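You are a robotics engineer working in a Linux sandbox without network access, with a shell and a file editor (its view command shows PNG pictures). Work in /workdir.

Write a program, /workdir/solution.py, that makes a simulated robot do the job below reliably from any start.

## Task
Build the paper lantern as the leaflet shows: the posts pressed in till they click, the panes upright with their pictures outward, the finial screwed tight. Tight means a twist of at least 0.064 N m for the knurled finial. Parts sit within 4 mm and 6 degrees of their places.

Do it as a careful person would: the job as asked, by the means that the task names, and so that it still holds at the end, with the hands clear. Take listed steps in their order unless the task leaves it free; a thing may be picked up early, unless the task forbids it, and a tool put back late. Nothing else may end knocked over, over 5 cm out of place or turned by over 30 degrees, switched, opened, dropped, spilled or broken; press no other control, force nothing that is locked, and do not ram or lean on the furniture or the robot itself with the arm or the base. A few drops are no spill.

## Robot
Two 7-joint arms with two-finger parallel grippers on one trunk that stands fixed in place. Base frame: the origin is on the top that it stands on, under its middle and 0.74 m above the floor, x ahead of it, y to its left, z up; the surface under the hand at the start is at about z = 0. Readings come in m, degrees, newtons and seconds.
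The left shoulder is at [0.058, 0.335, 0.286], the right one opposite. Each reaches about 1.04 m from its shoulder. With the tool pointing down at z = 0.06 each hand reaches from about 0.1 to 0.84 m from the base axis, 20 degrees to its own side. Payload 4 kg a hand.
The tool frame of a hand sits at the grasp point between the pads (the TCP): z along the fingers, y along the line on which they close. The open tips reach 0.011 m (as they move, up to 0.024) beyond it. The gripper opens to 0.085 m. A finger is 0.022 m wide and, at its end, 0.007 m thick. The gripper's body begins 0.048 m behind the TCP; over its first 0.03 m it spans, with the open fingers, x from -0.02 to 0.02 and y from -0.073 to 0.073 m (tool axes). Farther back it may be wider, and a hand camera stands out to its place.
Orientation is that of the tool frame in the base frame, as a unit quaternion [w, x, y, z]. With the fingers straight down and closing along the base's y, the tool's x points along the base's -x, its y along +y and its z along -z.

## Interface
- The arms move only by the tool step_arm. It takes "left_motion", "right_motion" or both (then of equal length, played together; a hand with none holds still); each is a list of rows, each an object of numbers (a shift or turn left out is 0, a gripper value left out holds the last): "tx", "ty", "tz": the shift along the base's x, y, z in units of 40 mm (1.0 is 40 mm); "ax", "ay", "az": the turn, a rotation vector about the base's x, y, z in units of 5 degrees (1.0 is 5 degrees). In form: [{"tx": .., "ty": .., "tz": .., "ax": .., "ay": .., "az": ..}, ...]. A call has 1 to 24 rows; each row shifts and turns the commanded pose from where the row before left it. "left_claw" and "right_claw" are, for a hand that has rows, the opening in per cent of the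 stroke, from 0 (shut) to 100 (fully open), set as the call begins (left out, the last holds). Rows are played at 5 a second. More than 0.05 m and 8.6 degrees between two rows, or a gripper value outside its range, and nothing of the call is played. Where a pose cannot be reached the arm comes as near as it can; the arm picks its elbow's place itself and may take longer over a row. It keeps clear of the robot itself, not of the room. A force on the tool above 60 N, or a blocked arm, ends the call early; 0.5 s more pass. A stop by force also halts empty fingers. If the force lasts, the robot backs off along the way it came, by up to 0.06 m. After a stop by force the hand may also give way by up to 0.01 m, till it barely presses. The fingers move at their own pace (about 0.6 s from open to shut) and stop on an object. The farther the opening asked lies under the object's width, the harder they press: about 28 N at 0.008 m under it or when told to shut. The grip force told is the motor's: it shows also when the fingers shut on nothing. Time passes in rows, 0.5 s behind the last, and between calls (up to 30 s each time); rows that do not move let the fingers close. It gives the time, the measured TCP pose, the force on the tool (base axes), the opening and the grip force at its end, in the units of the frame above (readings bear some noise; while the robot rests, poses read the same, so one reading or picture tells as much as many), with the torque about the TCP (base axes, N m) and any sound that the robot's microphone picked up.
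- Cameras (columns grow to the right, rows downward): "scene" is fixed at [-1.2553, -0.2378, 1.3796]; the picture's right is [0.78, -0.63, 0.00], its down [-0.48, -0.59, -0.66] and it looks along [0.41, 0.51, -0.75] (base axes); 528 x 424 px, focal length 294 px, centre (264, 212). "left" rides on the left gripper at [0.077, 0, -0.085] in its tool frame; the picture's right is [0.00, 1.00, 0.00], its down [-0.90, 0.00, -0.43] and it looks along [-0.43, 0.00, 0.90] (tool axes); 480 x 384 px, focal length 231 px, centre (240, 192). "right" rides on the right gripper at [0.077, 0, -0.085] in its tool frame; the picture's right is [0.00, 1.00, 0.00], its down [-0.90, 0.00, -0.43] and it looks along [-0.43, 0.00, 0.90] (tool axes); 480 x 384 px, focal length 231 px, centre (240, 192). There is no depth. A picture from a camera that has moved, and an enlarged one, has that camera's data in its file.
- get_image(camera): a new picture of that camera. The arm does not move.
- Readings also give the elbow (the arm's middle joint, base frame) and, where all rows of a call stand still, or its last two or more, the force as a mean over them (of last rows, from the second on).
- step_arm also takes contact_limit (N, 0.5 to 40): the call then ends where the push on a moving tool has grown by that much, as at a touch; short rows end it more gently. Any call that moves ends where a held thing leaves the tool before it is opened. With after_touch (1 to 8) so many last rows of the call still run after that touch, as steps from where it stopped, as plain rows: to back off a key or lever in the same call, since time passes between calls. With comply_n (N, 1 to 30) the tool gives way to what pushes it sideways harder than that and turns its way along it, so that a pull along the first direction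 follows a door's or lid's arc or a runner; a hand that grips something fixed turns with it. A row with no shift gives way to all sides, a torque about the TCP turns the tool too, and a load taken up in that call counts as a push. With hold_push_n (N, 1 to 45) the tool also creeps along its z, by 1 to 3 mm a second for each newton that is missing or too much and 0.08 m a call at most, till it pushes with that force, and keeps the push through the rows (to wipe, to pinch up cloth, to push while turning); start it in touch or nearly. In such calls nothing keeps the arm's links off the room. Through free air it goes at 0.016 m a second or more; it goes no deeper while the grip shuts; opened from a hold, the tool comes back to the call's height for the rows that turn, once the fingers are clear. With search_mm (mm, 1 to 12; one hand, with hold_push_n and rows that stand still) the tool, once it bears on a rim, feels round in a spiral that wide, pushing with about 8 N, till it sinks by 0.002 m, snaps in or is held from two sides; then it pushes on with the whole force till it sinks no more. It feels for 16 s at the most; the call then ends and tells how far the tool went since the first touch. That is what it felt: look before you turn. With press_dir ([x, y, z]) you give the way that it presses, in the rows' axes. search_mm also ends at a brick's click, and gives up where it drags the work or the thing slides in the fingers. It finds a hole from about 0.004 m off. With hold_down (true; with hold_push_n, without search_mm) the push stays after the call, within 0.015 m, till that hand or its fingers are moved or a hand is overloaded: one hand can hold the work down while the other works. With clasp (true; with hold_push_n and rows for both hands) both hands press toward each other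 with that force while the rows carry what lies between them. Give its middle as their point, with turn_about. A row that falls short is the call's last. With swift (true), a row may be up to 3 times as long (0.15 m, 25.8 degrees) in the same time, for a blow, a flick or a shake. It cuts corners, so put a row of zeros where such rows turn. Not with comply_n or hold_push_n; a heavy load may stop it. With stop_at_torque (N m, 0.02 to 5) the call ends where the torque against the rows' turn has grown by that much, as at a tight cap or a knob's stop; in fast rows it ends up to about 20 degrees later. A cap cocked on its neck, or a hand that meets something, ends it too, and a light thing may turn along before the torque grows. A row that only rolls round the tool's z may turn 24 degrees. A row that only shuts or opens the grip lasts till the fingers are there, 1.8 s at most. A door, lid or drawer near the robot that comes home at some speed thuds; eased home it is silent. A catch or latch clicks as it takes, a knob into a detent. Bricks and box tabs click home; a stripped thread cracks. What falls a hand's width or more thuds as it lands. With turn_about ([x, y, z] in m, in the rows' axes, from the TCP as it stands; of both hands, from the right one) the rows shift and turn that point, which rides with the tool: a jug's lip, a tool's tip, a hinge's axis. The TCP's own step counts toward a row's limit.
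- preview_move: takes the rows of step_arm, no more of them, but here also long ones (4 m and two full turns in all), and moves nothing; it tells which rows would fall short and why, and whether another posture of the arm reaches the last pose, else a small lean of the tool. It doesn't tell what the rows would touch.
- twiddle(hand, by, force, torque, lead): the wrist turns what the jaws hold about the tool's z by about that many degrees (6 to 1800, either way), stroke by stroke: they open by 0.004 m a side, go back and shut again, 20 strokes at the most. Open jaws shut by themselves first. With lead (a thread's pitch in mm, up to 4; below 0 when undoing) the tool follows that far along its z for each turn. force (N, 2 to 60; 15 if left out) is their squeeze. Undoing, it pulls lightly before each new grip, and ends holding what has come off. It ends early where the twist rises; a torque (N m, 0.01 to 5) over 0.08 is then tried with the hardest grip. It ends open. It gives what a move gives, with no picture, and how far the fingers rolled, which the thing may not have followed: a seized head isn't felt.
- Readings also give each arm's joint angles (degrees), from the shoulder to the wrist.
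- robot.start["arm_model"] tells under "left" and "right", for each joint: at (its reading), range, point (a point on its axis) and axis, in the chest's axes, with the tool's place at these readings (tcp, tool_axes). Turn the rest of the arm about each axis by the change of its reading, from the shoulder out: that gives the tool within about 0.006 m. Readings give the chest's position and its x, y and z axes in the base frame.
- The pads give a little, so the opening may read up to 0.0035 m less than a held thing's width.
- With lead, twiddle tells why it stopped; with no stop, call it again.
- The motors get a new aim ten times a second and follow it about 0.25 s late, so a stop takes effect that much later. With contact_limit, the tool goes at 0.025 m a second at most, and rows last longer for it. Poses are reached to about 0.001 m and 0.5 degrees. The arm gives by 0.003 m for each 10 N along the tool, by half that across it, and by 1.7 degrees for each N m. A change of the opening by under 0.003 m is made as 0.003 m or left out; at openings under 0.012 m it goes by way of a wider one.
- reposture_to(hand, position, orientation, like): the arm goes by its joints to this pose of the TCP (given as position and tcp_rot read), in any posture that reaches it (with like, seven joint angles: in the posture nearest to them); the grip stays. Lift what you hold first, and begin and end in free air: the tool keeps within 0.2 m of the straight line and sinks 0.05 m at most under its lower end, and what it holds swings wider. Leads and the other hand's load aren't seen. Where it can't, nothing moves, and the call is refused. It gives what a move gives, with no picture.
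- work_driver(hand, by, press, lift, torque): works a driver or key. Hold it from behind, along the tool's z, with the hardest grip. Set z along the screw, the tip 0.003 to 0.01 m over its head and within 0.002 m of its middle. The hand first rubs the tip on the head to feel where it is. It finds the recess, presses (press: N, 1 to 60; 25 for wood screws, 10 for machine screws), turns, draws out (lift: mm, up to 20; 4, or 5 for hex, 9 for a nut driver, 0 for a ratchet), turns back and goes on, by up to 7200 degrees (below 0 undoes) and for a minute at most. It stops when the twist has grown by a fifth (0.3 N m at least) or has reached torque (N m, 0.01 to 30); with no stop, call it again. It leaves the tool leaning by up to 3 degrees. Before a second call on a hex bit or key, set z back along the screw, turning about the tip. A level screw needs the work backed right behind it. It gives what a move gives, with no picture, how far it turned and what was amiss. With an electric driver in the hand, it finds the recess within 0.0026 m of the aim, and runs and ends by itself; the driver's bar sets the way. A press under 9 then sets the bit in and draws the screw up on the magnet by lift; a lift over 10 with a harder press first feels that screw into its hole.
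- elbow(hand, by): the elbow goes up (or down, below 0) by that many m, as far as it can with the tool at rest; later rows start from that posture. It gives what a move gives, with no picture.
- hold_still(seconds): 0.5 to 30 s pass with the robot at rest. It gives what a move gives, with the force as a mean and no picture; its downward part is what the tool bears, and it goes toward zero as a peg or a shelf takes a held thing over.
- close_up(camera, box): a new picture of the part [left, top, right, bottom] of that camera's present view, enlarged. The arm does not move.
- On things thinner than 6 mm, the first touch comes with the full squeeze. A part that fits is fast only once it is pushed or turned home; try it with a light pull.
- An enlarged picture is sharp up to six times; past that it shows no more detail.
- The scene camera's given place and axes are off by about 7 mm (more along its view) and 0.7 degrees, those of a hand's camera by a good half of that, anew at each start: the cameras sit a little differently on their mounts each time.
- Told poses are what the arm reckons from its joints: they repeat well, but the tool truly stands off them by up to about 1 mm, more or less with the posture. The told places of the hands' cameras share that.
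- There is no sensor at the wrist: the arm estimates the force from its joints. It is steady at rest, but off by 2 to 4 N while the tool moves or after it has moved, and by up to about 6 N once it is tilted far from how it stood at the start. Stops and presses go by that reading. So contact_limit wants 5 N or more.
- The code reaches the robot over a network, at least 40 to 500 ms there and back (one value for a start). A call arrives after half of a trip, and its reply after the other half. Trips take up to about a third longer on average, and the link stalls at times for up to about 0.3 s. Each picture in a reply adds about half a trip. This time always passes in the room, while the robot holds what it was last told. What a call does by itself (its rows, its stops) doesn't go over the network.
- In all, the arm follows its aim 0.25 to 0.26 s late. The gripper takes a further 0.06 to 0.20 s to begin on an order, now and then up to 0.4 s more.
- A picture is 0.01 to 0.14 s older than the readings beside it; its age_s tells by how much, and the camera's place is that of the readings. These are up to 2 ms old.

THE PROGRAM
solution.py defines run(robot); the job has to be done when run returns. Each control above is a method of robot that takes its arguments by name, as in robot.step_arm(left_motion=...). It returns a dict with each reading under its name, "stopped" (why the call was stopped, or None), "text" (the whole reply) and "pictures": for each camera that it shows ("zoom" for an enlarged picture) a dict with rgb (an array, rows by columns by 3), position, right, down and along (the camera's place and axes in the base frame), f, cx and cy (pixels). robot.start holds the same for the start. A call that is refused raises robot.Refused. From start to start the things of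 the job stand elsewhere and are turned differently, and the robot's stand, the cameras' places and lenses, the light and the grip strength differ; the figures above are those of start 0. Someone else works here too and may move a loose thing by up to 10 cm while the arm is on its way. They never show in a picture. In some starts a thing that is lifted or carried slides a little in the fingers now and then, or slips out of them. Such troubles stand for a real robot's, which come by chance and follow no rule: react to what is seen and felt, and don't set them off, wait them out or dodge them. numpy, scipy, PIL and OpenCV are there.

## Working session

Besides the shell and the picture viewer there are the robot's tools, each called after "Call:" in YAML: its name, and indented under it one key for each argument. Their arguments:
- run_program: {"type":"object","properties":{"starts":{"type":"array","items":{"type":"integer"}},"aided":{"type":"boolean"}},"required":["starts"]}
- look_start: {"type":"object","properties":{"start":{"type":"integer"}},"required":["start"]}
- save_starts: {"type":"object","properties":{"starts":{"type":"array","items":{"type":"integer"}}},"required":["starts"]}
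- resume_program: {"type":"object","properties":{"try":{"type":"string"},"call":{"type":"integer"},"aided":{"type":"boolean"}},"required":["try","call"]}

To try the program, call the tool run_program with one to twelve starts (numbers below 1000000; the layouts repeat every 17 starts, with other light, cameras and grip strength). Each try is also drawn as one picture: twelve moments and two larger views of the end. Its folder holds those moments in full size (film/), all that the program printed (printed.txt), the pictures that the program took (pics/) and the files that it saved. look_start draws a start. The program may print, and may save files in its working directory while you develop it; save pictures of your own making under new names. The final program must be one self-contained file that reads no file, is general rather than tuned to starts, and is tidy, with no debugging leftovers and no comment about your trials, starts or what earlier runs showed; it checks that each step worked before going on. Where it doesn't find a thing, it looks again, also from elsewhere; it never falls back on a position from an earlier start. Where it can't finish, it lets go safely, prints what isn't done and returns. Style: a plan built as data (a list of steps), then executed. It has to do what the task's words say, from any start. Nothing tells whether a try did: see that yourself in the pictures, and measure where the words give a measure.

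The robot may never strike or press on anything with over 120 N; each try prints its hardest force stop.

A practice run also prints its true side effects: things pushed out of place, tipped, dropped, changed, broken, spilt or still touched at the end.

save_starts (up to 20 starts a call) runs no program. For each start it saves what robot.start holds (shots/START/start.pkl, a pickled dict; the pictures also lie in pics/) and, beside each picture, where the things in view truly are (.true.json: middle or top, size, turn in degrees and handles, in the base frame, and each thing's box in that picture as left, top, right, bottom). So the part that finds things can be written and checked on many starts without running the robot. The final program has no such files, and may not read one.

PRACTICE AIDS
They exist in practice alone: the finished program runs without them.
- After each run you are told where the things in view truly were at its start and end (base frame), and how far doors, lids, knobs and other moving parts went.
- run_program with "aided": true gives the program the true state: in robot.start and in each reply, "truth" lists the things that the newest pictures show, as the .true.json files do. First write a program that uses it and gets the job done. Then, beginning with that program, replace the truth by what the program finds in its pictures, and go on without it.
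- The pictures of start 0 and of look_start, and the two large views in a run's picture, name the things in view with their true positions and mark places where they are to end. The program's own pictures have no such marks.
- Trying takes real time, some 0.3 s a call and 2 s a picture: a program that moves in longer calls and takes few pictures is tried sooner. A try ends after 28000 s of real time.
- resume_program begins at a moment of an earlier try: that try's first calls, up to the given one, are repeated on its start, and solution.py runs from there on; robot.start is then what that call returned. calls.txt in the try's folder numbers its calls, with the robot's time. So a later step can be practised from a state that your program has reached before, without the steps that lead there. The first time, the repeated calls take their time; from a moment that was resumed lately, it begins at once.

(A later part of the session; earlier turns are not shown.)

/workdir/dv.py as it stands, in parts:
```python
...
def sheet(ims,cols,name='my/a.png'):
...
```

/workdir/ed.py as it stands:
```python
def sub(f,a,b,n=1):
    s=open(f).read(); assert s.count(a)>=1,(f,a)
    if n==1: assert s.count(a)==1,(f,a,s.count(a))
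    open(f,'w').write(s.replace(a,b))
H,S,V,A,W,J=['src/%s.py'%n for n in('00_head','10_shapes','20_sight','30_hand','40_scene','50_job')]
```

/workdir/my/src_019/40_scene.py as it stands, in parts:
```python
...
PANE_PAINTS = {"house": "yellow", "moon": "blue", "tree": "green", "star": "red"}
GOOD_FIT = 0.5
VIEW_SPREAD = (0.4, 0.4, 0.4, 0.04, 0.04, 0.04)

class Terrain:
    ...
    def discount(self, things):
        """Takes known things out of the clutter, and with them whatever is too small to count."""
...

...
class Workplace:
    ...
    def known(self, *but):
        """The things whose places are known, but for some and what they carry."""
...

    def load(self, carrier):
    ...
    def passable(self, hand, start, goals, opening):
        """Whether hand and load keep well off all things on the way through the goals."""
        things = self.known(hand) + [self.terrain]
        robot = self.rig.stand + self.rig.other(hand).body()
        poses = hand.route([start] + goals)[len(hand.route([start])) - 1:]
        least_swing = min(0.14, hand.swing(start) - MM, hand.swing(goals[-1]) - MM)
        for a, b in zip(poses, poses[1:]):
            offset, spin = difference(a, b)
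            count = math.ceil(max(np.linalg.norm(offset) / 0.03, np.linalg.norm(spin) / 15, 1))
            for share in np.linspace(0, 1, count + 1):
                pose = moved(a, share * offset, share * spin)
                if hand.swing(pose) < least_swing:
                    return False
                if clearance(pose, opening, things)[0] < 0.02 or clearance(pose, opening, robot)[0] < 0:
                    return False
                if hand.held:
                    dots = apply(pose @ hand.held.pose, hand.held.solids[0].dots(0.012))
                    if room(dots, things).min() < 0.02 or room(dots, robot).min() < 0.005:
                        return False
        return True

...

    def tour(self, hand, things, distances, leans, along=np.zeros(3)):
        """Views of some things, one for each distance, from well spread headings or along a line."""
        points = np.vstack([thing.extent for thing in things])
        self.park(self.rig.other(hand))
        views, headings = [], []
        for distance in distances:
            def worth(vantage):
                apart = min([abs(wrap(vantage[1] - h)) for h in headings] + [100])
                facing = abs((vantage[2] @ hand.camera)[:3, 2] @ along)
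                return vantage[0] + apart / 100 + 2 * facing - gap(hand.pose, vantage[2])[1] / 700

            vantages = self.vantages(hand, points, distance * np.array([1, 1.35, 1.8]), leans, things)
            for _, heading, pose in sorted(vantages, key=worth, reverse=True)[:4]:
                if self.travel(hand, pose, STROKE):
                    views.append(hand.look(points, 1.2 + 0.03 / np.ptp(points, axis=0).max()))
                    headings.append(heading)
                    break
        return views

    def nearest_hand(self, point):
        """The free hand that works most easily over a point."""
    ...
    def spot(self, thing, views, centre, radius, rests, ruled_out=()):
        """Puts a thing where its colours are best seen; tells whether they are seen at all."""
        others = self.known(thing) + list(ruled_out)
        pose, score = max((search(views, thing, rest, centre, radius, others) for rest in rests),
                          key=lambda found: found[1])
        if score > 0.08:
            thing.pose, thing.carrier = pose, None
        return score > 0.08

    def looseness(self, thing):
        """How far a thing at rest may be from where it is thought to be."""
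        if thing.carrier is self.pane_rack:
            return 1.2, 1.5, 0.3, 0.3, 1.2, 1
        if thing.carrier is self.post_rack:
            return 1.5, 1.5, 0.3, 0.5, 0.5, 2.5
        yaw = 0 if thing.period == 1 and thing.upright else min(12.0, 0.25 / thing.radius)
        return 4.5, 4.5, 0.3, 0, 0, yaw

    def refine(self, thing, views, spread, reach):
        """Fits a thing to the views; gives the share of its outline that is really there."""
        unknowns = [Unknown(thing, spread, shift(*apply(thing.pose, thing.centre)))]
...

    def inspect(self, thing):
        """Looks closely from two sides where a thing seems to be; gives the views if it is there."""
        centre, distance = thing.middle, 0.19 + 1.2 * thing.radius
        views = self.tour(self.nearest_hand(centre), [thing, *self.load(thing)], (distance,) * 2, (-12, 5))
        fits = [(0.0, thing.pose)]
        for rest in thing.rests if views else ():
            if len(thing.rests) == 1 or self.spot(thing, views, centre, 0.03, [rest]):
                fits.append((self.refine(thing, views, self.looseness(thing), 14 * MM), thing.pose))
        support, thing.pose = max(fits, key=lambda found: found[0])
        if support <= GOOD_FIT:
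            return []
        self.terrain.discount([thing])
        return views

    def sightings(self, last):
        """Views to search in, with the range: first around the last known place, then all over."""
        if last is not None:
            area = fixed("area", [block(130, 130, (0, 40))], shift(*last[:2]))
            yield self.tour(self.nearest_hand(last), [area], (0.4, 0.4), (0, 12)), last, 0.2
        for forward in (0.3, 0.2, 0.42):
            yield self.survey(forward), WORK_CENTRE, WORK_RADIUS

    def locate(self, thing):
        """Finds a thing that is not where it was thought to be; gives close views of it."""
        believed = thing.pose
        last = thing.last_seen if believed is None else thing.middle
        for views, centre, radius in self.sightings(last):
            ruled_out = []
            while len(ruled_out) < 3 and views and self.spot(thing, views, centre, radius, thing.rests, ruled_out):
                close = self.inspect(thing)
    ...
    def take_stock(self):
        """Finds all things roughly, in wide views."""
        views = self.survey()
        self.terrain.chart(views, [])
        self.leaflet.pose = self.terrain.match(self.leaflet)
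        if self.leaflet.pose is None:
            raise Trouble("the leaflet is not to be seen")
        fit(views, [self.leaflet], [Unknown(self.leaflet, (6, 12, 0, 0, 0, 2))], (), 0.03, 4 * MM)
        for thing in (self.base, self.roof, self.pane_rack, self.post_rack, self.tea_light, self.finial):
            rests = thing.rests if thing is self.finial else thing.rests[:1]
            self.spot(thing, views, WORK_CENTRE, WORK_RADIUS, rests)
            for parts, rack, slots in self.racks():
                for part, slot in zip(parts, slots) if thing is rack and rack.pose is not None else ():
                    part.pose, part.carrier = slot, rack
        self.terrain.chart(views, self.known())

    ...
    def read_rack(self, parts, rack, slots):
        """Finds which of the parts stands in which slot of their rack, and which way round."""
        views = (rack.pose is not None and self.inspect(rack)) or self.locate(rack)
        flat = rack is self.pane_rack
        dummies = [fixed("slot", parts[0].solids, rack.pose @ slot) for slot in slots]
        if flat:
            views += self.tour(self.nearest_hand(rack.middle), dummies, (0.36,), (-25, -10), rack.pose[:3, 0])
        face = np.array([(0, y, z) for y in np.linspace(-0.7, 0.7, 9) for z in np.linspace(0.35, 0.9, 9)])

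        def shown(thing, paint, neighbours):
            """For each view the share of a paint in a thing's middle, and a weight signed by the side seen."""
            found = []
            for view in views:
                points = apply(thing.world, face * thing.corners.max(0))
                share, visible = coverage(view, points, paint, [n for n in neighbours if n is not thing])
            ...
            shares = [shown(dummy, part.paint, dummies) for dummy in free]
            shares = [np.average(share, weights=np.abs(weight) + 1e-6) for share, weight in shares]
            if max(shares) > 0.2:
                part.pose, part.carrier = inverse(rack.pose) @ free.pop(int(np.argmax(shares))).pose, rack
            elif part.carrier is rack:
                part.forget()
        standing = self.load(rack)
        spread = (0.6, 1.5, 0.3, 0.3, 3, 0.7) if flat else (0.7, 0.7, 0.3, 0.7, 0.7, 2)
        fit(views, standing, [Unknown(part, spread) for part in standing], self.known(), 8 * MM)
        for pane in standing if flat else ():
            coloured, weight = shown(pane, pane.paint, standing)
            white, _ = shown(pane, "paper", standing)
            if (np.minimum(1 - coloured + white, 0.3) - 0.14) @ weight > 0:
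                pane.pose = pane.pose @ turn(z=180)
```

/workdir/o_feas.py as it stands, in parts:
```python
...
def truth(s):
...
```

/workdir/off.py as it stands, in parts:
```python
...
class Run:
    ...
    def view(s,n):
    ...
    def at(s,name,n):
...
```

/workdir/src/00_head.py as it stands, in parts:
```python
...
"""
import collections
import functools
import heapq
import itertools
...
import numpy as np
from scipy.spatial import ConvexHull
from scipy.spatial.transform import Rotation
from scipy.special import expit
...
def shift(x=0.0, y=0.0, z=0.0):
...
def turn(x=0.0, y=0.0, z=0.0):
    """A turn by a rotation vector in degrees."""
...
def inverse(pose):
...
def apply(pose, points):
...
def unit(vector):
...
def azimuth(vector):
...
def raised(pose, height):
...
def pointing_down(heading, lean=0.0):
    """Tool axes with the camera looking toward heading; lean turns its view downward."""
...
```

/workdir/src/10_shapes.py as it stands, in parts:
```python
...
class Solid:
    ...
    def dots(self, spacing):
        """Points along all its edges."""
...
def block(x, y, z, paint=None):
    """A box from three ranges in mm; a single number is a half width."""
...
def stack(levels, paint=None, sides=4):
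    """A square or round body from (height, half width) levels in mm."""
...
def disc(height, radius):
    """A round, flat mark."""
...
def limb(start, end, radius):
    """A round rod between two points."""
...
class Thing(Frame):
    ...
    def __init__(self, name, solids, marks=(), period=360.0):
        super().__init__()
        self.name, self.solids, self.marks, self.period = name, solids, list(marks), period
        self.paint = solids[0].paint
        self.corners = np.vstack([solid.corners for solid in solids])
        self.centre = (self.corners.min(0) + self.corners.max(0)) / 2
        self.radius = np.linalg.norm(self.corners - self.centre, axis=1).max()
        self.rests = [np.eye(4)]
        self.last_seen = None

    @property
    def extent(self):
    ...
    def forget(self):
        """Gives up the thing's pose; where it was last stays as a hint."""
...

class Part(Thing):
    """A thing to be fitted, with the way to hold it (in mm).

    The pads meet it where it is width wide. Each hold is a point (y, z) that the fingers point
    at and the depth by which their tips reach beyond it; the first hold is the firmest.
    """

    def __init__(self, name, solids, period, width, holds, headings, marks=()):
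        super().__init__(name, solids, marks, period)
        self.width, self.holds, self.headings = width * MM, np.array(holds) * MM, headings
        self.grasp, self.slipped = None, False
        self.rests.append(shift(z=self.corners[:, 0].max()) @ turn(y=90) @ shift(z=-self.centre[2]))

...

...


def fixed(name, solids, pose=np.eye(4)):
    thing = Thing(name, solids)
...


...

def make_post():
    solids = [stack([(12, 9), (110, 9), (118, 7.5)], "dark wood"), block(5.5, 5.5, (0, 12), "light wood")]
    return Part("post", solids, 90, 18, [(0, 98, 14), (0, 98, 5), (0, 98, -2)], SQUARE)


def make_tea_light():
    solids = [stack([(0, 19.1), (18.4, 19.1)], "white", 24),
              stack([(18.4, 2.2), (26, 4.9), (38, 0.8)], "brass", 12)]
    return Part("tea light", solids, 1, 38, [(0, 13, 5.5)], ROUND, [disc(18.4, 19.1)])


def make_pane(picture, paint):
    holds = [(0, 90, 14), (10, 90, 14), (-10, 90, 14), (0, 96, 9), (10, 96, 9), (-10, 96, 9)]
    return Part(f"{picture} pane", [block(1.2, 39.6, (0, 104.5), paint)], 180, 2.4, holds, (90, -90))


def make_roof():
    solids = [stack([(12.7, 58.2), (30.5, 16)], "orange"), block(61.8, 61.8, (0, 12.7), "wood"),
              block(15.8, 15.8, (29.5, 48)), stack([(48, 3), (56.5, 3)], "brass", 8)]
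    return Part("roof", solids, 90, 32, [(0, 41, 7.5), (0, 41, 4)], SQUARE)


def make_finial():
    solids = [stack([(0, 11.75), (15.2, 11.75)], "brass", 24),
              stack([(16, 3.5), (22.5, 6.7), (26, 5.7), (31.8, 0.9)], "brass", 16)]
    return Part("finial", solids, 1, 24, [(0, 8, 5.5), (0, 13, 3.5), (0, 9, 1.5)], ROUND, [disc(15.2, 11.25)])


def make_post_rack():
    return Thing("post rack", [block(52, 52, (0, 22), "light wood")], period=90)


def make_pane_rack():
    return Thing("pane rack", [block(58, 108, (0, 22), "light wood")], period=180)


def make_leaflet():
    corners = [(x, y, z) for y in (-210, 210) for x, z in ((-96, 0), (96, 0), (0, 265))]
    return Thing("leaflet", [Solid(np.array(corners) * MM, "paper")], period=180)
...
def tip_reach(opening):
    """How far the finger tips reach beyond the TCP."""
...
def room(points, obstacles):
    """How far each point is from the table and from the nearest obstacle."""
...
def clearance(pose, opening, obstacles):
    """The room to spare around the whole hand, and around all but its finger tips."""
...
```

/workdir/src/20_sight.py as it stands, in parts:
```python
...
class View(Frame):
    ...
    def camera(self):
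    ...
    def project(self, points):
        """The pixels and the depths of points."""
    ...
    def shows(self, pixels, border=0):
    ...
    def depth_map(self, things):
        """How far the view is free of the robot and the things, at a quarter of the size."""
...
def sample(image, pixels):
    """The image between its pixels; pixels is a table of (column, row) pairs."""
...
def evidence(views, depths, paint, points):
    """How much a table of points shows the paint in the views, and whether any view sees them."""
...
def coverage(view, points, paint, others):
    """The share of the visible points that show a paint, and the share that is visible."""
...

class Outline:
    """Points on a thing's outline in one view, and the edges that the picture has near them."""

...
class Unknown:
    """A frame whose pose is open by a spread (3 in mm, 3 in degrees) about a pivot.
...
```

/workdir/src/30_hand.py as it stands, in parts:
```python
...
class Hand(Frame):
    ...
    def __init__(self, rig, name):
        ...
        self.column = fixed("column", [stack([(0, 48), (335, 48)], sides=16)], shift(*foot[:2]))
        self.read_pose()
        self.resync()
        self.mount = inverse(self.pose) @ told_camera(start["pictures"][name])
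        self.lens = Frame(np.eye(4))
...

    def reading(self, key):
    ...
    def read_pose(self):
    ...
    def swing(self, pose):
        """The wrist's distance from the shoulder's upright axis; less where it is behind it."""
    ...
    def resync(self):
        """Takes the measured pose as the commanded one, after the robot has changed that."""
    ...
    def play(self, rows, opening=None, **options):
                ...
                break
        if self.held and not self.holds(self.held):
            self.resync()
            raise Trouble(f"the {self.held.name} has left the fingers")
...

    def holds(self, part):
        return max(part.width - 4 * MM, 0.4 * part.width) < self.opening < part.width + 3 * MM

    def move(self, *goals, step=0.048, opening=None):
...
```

```bash
cd /workdir && cat > o_tpl.py <<'EOF'
from off import *
import sys
PP={"house": "yellow", "moon": "blue", "tree": "green", "star": "red"}
best={k:[] for k in PP}
for name in sorted(d.split('/')[1] for d in glob.glob('runs/020_*')+glob.glob('runs/019_*')):
    r=Run(name)
    for n in sorted(r.pic):
        if n<230: continue
        try: v=r.view(n)
        except Exception: continue
        for k,paint in PP.items():
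            T=r.truth.get(k+' pane',{})
            ts=r.at(k+' pane',n)
            if not ts or ts[0]['tilt']>1 or ts[0]['centre'][2]<.17: continue
            t=ts[0]; pose=shift(*t['centre'])@turn(z=t['yaw']+90)@shift(z=-.05225)
            d=v.eye-np.array(t['centre']); fr=-unit(d)@pose[:3,0]
            if fr>.55 and v.shows(v.project(np.array(t['centre']))[0],40): best[k].append((fr*v.focal/np.linalg.norm(d),name,n,pose))
rows=[];out={}
for k,paint in PP.items():
    row=[]
    for q,name,n,pose in sorted(best[k],key=lambda b:-b[0])[:6]:
        v=Run(name).view(n); p=make_pane(k,paint); p.pose=pose
        fit([v],[p],[Unknown(p,(.5,2,2,1,1,1),shift(*p.middle))],(),6*MM)
        ys=np.linspace(39.6,-39.6,159);zs=np.linspace(104.5,0,210)
        pts=np.array([[(-1.2,y,z) for y in ys] for z in zs])*MM
        im=sample(v.rgb,v.project(apply(p.world,pts))[0]); row.append(im[...,::-1].astype(np.uint8)); out.setdefault(k,[]).append(im)
    print(k,len(best[k])); rows+=row+[np.zeros((210,159,3),np.uint8)]*(6-len(row))
sheet(rows,12); pickle.dump(out,open('my/tpl.pkl','wb'))
EOF
python3 o_tpl.py
```

```text
house 3
moon 12
tree 5
star 0
```

View /workdir/my/a.png

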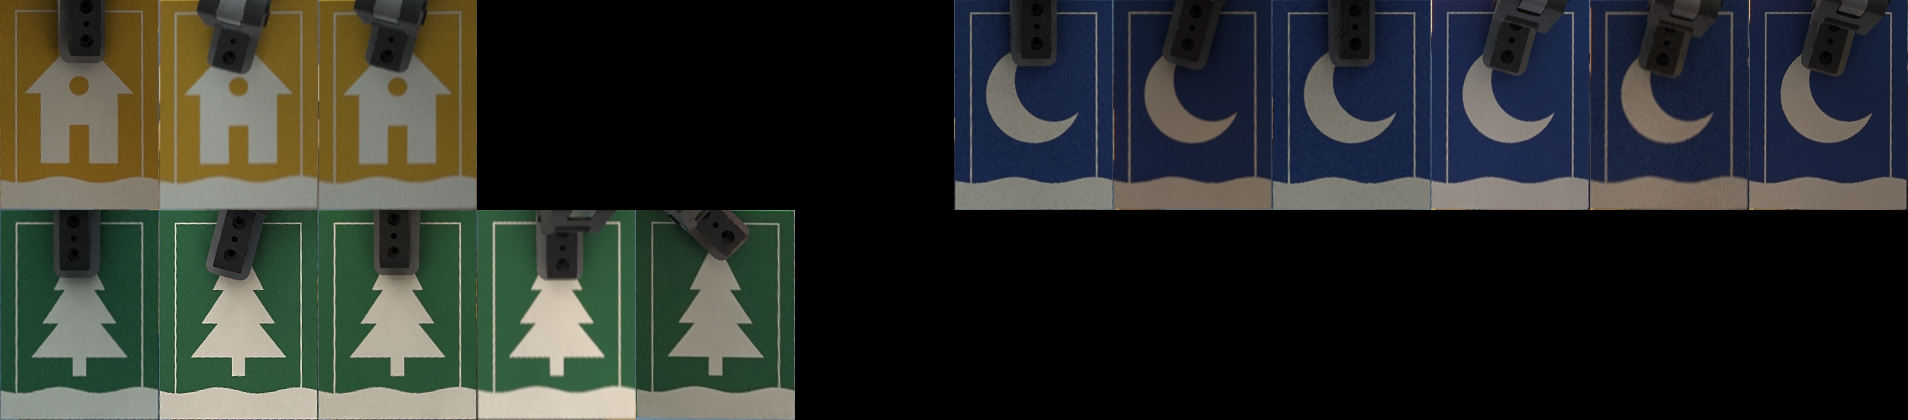

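```bash
cd /workdir && cp -r src my/src_020 && cat > /tmp/e3.py <<'EOF'
from ed import *
import re
sub(H,"import collections\n","import collections\nimport dataclasses\n")
s=open(S).read()
a=s.index("class Part(Thing):"); b=s.index("def fixed(")
s=s[:a]+'''@dataclasses.dataclass(eq=False)
class Grasp:
    """A way to hold a part."""

    pose: np.ndarray     # of the tool, in the part's frame
    width: float         # of the part between the pads
    price: float         # 0 for the firmest hold
    clasp: float = 0.0   # the opening to ask for; near the width, the grip is gentle
    plunge: float = 0.0  # how much deeper the fingers feel their way before they shut

    @property
    def open_width(self):
        return min(self.width + 0.022, STROKE)


def grasps_of(width, holds, headings, leans=range(-90, 91, 15), **manner):
    """Grasps from lengths in mm.

    A hold is a point (y, z) that the fingers point at, and the depth by which their tips reach
    beyond it. The first hold is the firmest.
    """
    return [Grasp(shift(0, y * MM, z * MM) @ pointing_down(heading, lean)
                  @ shift(z=depth * MM - tip_reach(width * MM)), width * MM, 0.4 * rank, **manner)
            for heading in headings for lean in leans for rank, (y, z, depth) in enumerate(holds)]


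class Part(Thing):
    """A thing to be fitted.

    It has grasps to fit it with, and passing ones that leave those free for the other hand.
    On the table it rests at one of its tilts.
    """

    def __init__(self, name, solids, period, tilts, grasps, passing=(), marks=()):
        super().__init__(name, solids, marks, period)
        self.grasps, self.passing = grasps, list(passing)
        self.grasp, self.slipped = None, False
        self.rests = [self.resting(tilt) for tilt in tilts]

    def resting(self, tilt):
        pose = turn(y=tilt) @ shift(*-self.centre)
        return raised(pose, -apply(pose, self.corners)[:, 2].min())


'''+s[b:]
a=s.index("def make_post():"); b=s.index("def make_post_rack")
s=s[:a]+'''def make_post():
    solids = [stack([(12, 9), (110, 9), (118, 7.5)], "dark wood"),
              block(5.5, 5.5, (0, 12), "light wood")]
    grasps = grasps_of(18, [(0, 98, 14), (0, 98, 5), (0, 98, -2)], SQUARE, range(-30, 31, 15))
    passing = grasps_of(18, [(0, 48, 6), (0, 30, 6), (0, 48, 1)], SQUARE, (-90, -60, 60, 90))
    return Part("post", solids, 90, (90,), grasps, passing)


def make_tea_light():
    solids = [stack([(0, 19.1), (18.4, 19.1)], "white", 24),
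              stack([(18.4, 2.2), (26, 4.9), (38, 0.8)], "brass", 12)]
    grasps = grasps_of(38, [(0, 13, 5.5)], ROUND, clasp=33 * MM)
    return Part("tea light", solids, 1, (0, 90, 133), grasps, marks=[disc(18.4, 19.1)])


def make_pane(picture, paint):
    holds = [(0, 90, 14), (10, 90, 14), (-10, 90, 14), (0, 96, 9), (10, 96, 9), (-10, 96, 9)]
    grasps = grasps_of(2.4, holds, (90, -90), range(-60, 61, 15))
    passing = grasps_of(79.2, [(0, 52, 0)], (0, 180), (-90, 90), clasp=75 * MM, plunge=5 * MM)
    passing += grasps_of(2.4, [(28, 52, 10), (-28, 52, 10)], (90, -90), (-105, -90, -75, 75, 90, 105))
    solids = [block(1.2, 39.6, (0, 104.5), paint)]
    return Part(f"{picture} pane", solids, 180, (90,), grasps, passing)


def make_roof():
    solids = [stack([(12.7, 58.2), (30.5, 16)], "orange"), block(61.8, 61.8, (0, 12.7), "wood"),
              block(15.8, 15.8, (29.5, 48)), stack([(48, 3), (56.5, 3)], "brass", 8)]
    return Part("roof", solids, 90, (0,), grasps_of(32, [(0, 41, 7.5), (0, 41, 4)], SQUARE))


def make_finial():
    solids = [stack([(0, 11.75), (15.2, 11.75)], "brass", 24),
              stack([(16, 3.5), (22.5, 6.7), (26, 5.7), (31.8, 0.9)], "brass", 16)]
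    grasps = grasps_of(24, [(0, 8, 5.5), (0, 13, 3.5), (0, 9, 1.5)], ROUND)
    return Part("finial", solids, 1, (0, 90, 121), grasps, marks=[disc(15.2, 11.25)])


'''+s[b:]
open(S,'w').write(s)

# ---- sight: search in any attitude
sub(V,'''class Outline:
''','''def tumble(views, thing, centre, others):
    """A few poses near a point, in any attitude, in which all views show a thing's paint."""
    step = float(np.clip(thing.radius / 20, 1.2 * MM, 3 * MM))
    ticks = np.arange(-thing.radius - 0.035, thing.radius + 0.035, step)
    axes = ticks + centre[0], ticks + centre[1], np.arange(0, 2 * thing.radius + 0.04, step)
    grid = np.stack(np.meshgrid(*axes, indexing="ij"), axis=-1)
    table = grid.reshape(len(ticks), -1, 3)
    volume = np.float32(room(grid.reshape(-1, 3), others) > -1 * MM).reshape(table.shape[:2])
    for view in views:
        paint, seen = evidence([view], [view.depth_map(others)], thing.paint, table)
        volume *= np.where(seen, paint, 0.6)
    volume = gaussian_filter(volume.reshape(grid.shape[:3]), 0.7)

    chance = np.random.default_rng(0)
    body = [solid for solid in thing.solids if solid.paint == thing.paint]
    rim = chance.permutation(np.vstack([solid.dots(6 * MM) for solid in body])) - thing.centre
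    halo = rim + 3 * step * unit(rim / np.abs(rim).max(axis=0))
    points = np.vstack([0.88 * rim[:40], halo[:40]])

    def scores(places, turns):
        cells = (np.einsum("nij,pj->inp", turns.as_matrix(), points)
                 + (places - grid[0, 0, 0]).T[..., None]) / step
        found = map_coordinates(volume, cells, order=1)
        return found[:, :40].mean(axis=1) - 0.6 * found[:, 40:].mean(axis=1)

    weights = np.float64(volume.ravel()) ** 3 + 1e-12
    places = chance.choice(grid.reshape(-1, 3), 12000, p=weights / weights.sum())
    turns = Rotation.from_quat(chance.normal(size=(len(places), 4)))
    best = np.argsort(-scores(places, turns))[:150]
    places, turns = places[best], turns[best]
    for width in np.geomspace(0.15, 0.015, 60):
        new_places = places + chance.normal(0, width * thing.radius / 2, places.shape)
        new_turns = Rotation.from_rotvec(chance.normal(0, width, places.shape)) * turns
        better = (scores(new_places, new_turns) > scores(places, turns))[:, None]
        places = np.where(better, new_places, places)
        turns = Rotation.from_quat(np.where(better, new_turns.as_quat(), turns.as_quat()))
    poses = []
    for index in np.argsort(-scores(places, turns))[:8]:
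        spin = turns[index].as_rotvec(degrees=True)
        poses.append(shift(*places[index]) @ turn(*spin) @ shift(*-thing.centre))
    return poses


class Outline:
''')
sub(H,"from scipy.spatial import ConvexHull\n","from scipy.ndimage import gaussian_filter, map_coordinates\nfrom scipy.spatial import ConvexHull\n")

# ---- hand
sub(A,'''        if self.held and not self.holds(self.held):
''','''        if self.held and not self.holds(self.held.grasp):
''')
sub(A,'''    def holds(self, part):
        return max(part.width - 4 * MM, 0.4 * part.width) < self.opening < part.width + 3 * MM
''','''    def holds(self, grasp):
        least = max(grasp.width - 5 * MM, 0.4 * grasp.width)
        return least < self.opening < grasp.width + 3 * MM and self.reading("grasp_force") > 2.5
''')
sub(A,'''        self.read_pose()
        self.resync()
        self.mount''','''        self.parked = fixed("arm", [limb(self.shoulder, self.shoulder + 0.4 * UP, 0.05)])
        self.read_pose()
        self.resync()
        self.mount''')

# ---- workplace
sub(W,'''        least_swing = min(0.14, hand.swing(start) - MM, hand.swing(goals[-1]) - MM)
''','''        ends = start, goals[-1]
        least_swing = min(0.14, *(hand.swing(pose) - MM for pose in ends))
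        least_room = max(-4 * MM, min(0, *(clearance(p, opening, robot)[0] - MM for p in ends)))
''')
sub(W,'''                if clearance(pose, opening, things)[0] < 0.02 or clearance(pose, opening, robot)[0] < 0:
                    return False
''','''                if clearance(pose, opening, things)[0] < 0.02:
                    return False
                if clearance(pose, opening, robot)[0] < least_room:
                    return False
''')
sub(W,'''            return 1.5, 1.5, 0.3, 0.5, 0.5, 2.5
''','''            return 1.5, 1.5, 0.3, 0.5, 0.5, 2.5
        if isinstance(thing.carrier, Hand):
            return 4, 1, 4, 2, 4, 2
        if thing.askew:
            return 2.5, 2.5, 2.5, 3, 3, 3
''')
sub(S,'''        self.last_seen = None

''','''        self.last_seen, self.askew = None, False

''')
sub(W,'''            thing.pose, thing.carrier = pose, None
        return score > 0.08
''','''            thing.pose, thing.carrier, thing.askew = pose, None, False
        return score > 0.08
''')
s=open(W).read()
a=s.index("    def inspect(self, thing):"); b=s.index("    def sightings(")
s=s[:a]+'''    def inspect(self, thing):
        """Looks closely from two sides where a thing seems to be; gives the views if it is there.

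        A part that does not show clearly as resting on the table is looked at from a third side
        and tried in all attitudes.
        """
        centre, distance = thing.middle, 0.19 + 1.2 * thing.radius
        hand, fits = self.nearest_hand(centre), [(0.0, thing.pose, False)]
        views = self.tour(hand, [thing, *self.load(thing)], (distance,) * 2, (-12, 5))

        def attempt(pose, askew, penalty=0.0):
            thing.pose, thing.askew = pose, askew
            support = self.refine(thing, views, self.looseness(thing), 14 * MM)
            fits.append((support - penalty, thing.pose, askew))

        for rest in thing.rests if views else ():
            if thing not in self.parts or self.spot(thing, views, centre, 0.03, [rest]):
                attempt(thing.pose, False)
        if views and thing in self.parts and max(found[0] for found in fits) < CLEAR_FIT:
            views += self.tour(hand, [thing], (distance,), (-25, -12), views)
            for pose in tumble(views, thing, centre, self.known(thing)):
                attempt(pose, True, 0.05)
        support, thing.pose, thing.askew = max(fits, key=lambda found: found[0])
        if support <= GOOD_FIT:
            return []
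        self.terrain.discount([thing])
        return views

'''+s[b:]
open(W,'w').write(s)
sub(W,"GOOD_FIT = 0.5\n","GOOD_FIT, CLEAR_FIT = 0.5, 0.7\n")
sub(W,'''    def tour(self, hand, things, distances, leans, along=np.zeros(3)):
        """Views of some things, one for each distance, from well spread headings or along a line."""
''','''    def tour(self, hand, things, distances, leans, earlier=(), along=np.zeros(3)):
        """Views of some things, one for each distance, from new headings or along a line."""
''')
sub(W,"        views, headings = [], []\n","        views, headings = [], [azimuth(view.camera[:3, 2]) for view in earlier]\n")
sub(W,"(-25, -10), rack.pose[:3, 0])","(-25, -10), along=rack.pose[:3, 0])")
sub(W,'''            rests = thing.rests if thing is self.finial else thing.rests[:1]
''','''            rests = thing.rests[:2 if thing is self.finial else 1]
''')
sub(W,'''        fit(views, standing, [Unknown(part, spread) for part in standing], self.known(), 8 * MM)
''','''        support = fit(views, standing, [Unknown(part, spread) for part in standing], self.known(), 8 * MM)
''')
s=open(W).read().rstrip('\n')+'''
        for part in standing:
            if part.last_seen is not None and support[part] < GOOD_FIT:
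                part.forget()

    def read_snow(self, pane, views):
        """Turns a pane's pose so that the white band is under its picture; tells if that is seen."""
        band = np.array([(-1.2, y, z) for y in np.linspace(-28, 28, 9) for z in (4, 7, 10)]) * MM
        pivot, found = shift(*pane.centre), []
        for flip in (turn(), turn(x=180), turn(y=180), turn(z=180)):
            symmetry = pivot @ flip @ inverse(pivot)
            pose = pane.world @ symmetry
            for view in views:
                share, visible = coverage(view, apply(pose, band), pane.paint, self.known(pane))
                if visible > 0.5 and unit(pane.middle - view.eye) @ pose[:3, 0] > 0.3:
                    found.append((share, symmetry))
        share, symmetry = min(found, key=lambda sight: sight[0], default=(1.0, None))
        if share < 0.3:
            pane.pose = pane.pose @ symmetry
        return share < 0.3
'''
open(W,'w').write(s+'\n\n')
EOF
python3 /tmp/e3.py; grep -n "width\|most_lean\|grasp\b\|grasp)\|headings" src/50_job.py | head -70
```

```text
19:    def open_width(self, part):
20:        return part.width + 0.022
41:    def grasp_plans(self, part, places, most_lean):
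46:        source, grasps = part.world, part.grasps(most_lean)
49:        for (h, hand), (g, (grasp, price)) in itertools.product(enumerate(self.rig.hands), enumerate(grasps)):
50:            price += self.unease(hand, source @ grasp)
51:            if price < math.inf and abs((source @ grasp)[2, 1]) < 0.35:
52:                queue += [(price + self.unease(hand, place @ grasp) + gap(source, place)[1] / 900, 0, h, g, p)
59:            return self.crowding(poses, (part.width + 5 * MM, self.open_width(part)), there + [part])
63:            return self.crowding(poses, (part.width + 5 * MM, part.width + RELEASE),
74:    def hover_over(self, part, places, most_lean):
77:        for hand, grasp, place in self.grasp_plans(part, places, most_lean):
78:            kind = hand, grasp[:3, :3].tobytes()
84:            taking, putting = part.world @ grasp, place @ grasp
87:            if self.travel(hand, taking @ shift(z=-HOVER), self.open_width(part), onward):
88:                return hand, grasp, place
114:    def approach(self, part, places, most_lean=90):
115:        """Brings the open fingers around a part; gives the hand, the grasp and the place."""
119:            hand, grasp, place = self.hover_over(part, places(), most_lean)
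122:                goal = part.world @ grasp
130:                    return hand, grasp, place
137:        """Picks a part up; gives the place, of those that are alike, that suits the grasp."""
138:        hand, grasp, place = self.approach(part, places)
141:            hand.set_opening(self.open_width(part))
145:        part.grasp, part.pose, part.carrier, hand.held = grasp, inverse(grasp), hand, part
158:        hand.move(*(raised(pose, height) @ part.grasp for height in (4 * MM, lift)), step=0.01)
170:            return min(self.unease(hand, place @ grasp) + self.crowding([raised(place @ grasp, 5 * MM)], [STROKE], others)
171:                       for hand in self.rig.hands for grasp in grasps)
250:            slid = inverse(hand.pose) @ raised(hand.pose @ inverse(part.grasp), slide)
383:        hand.set_opening(part.width + RELEASE)
446:        """Brings a part to its place; by way of another one if no grasp suits both ends."""
453:        places = [place] if flat else [place @ turn(z=angle) for angle in part.headings]
```

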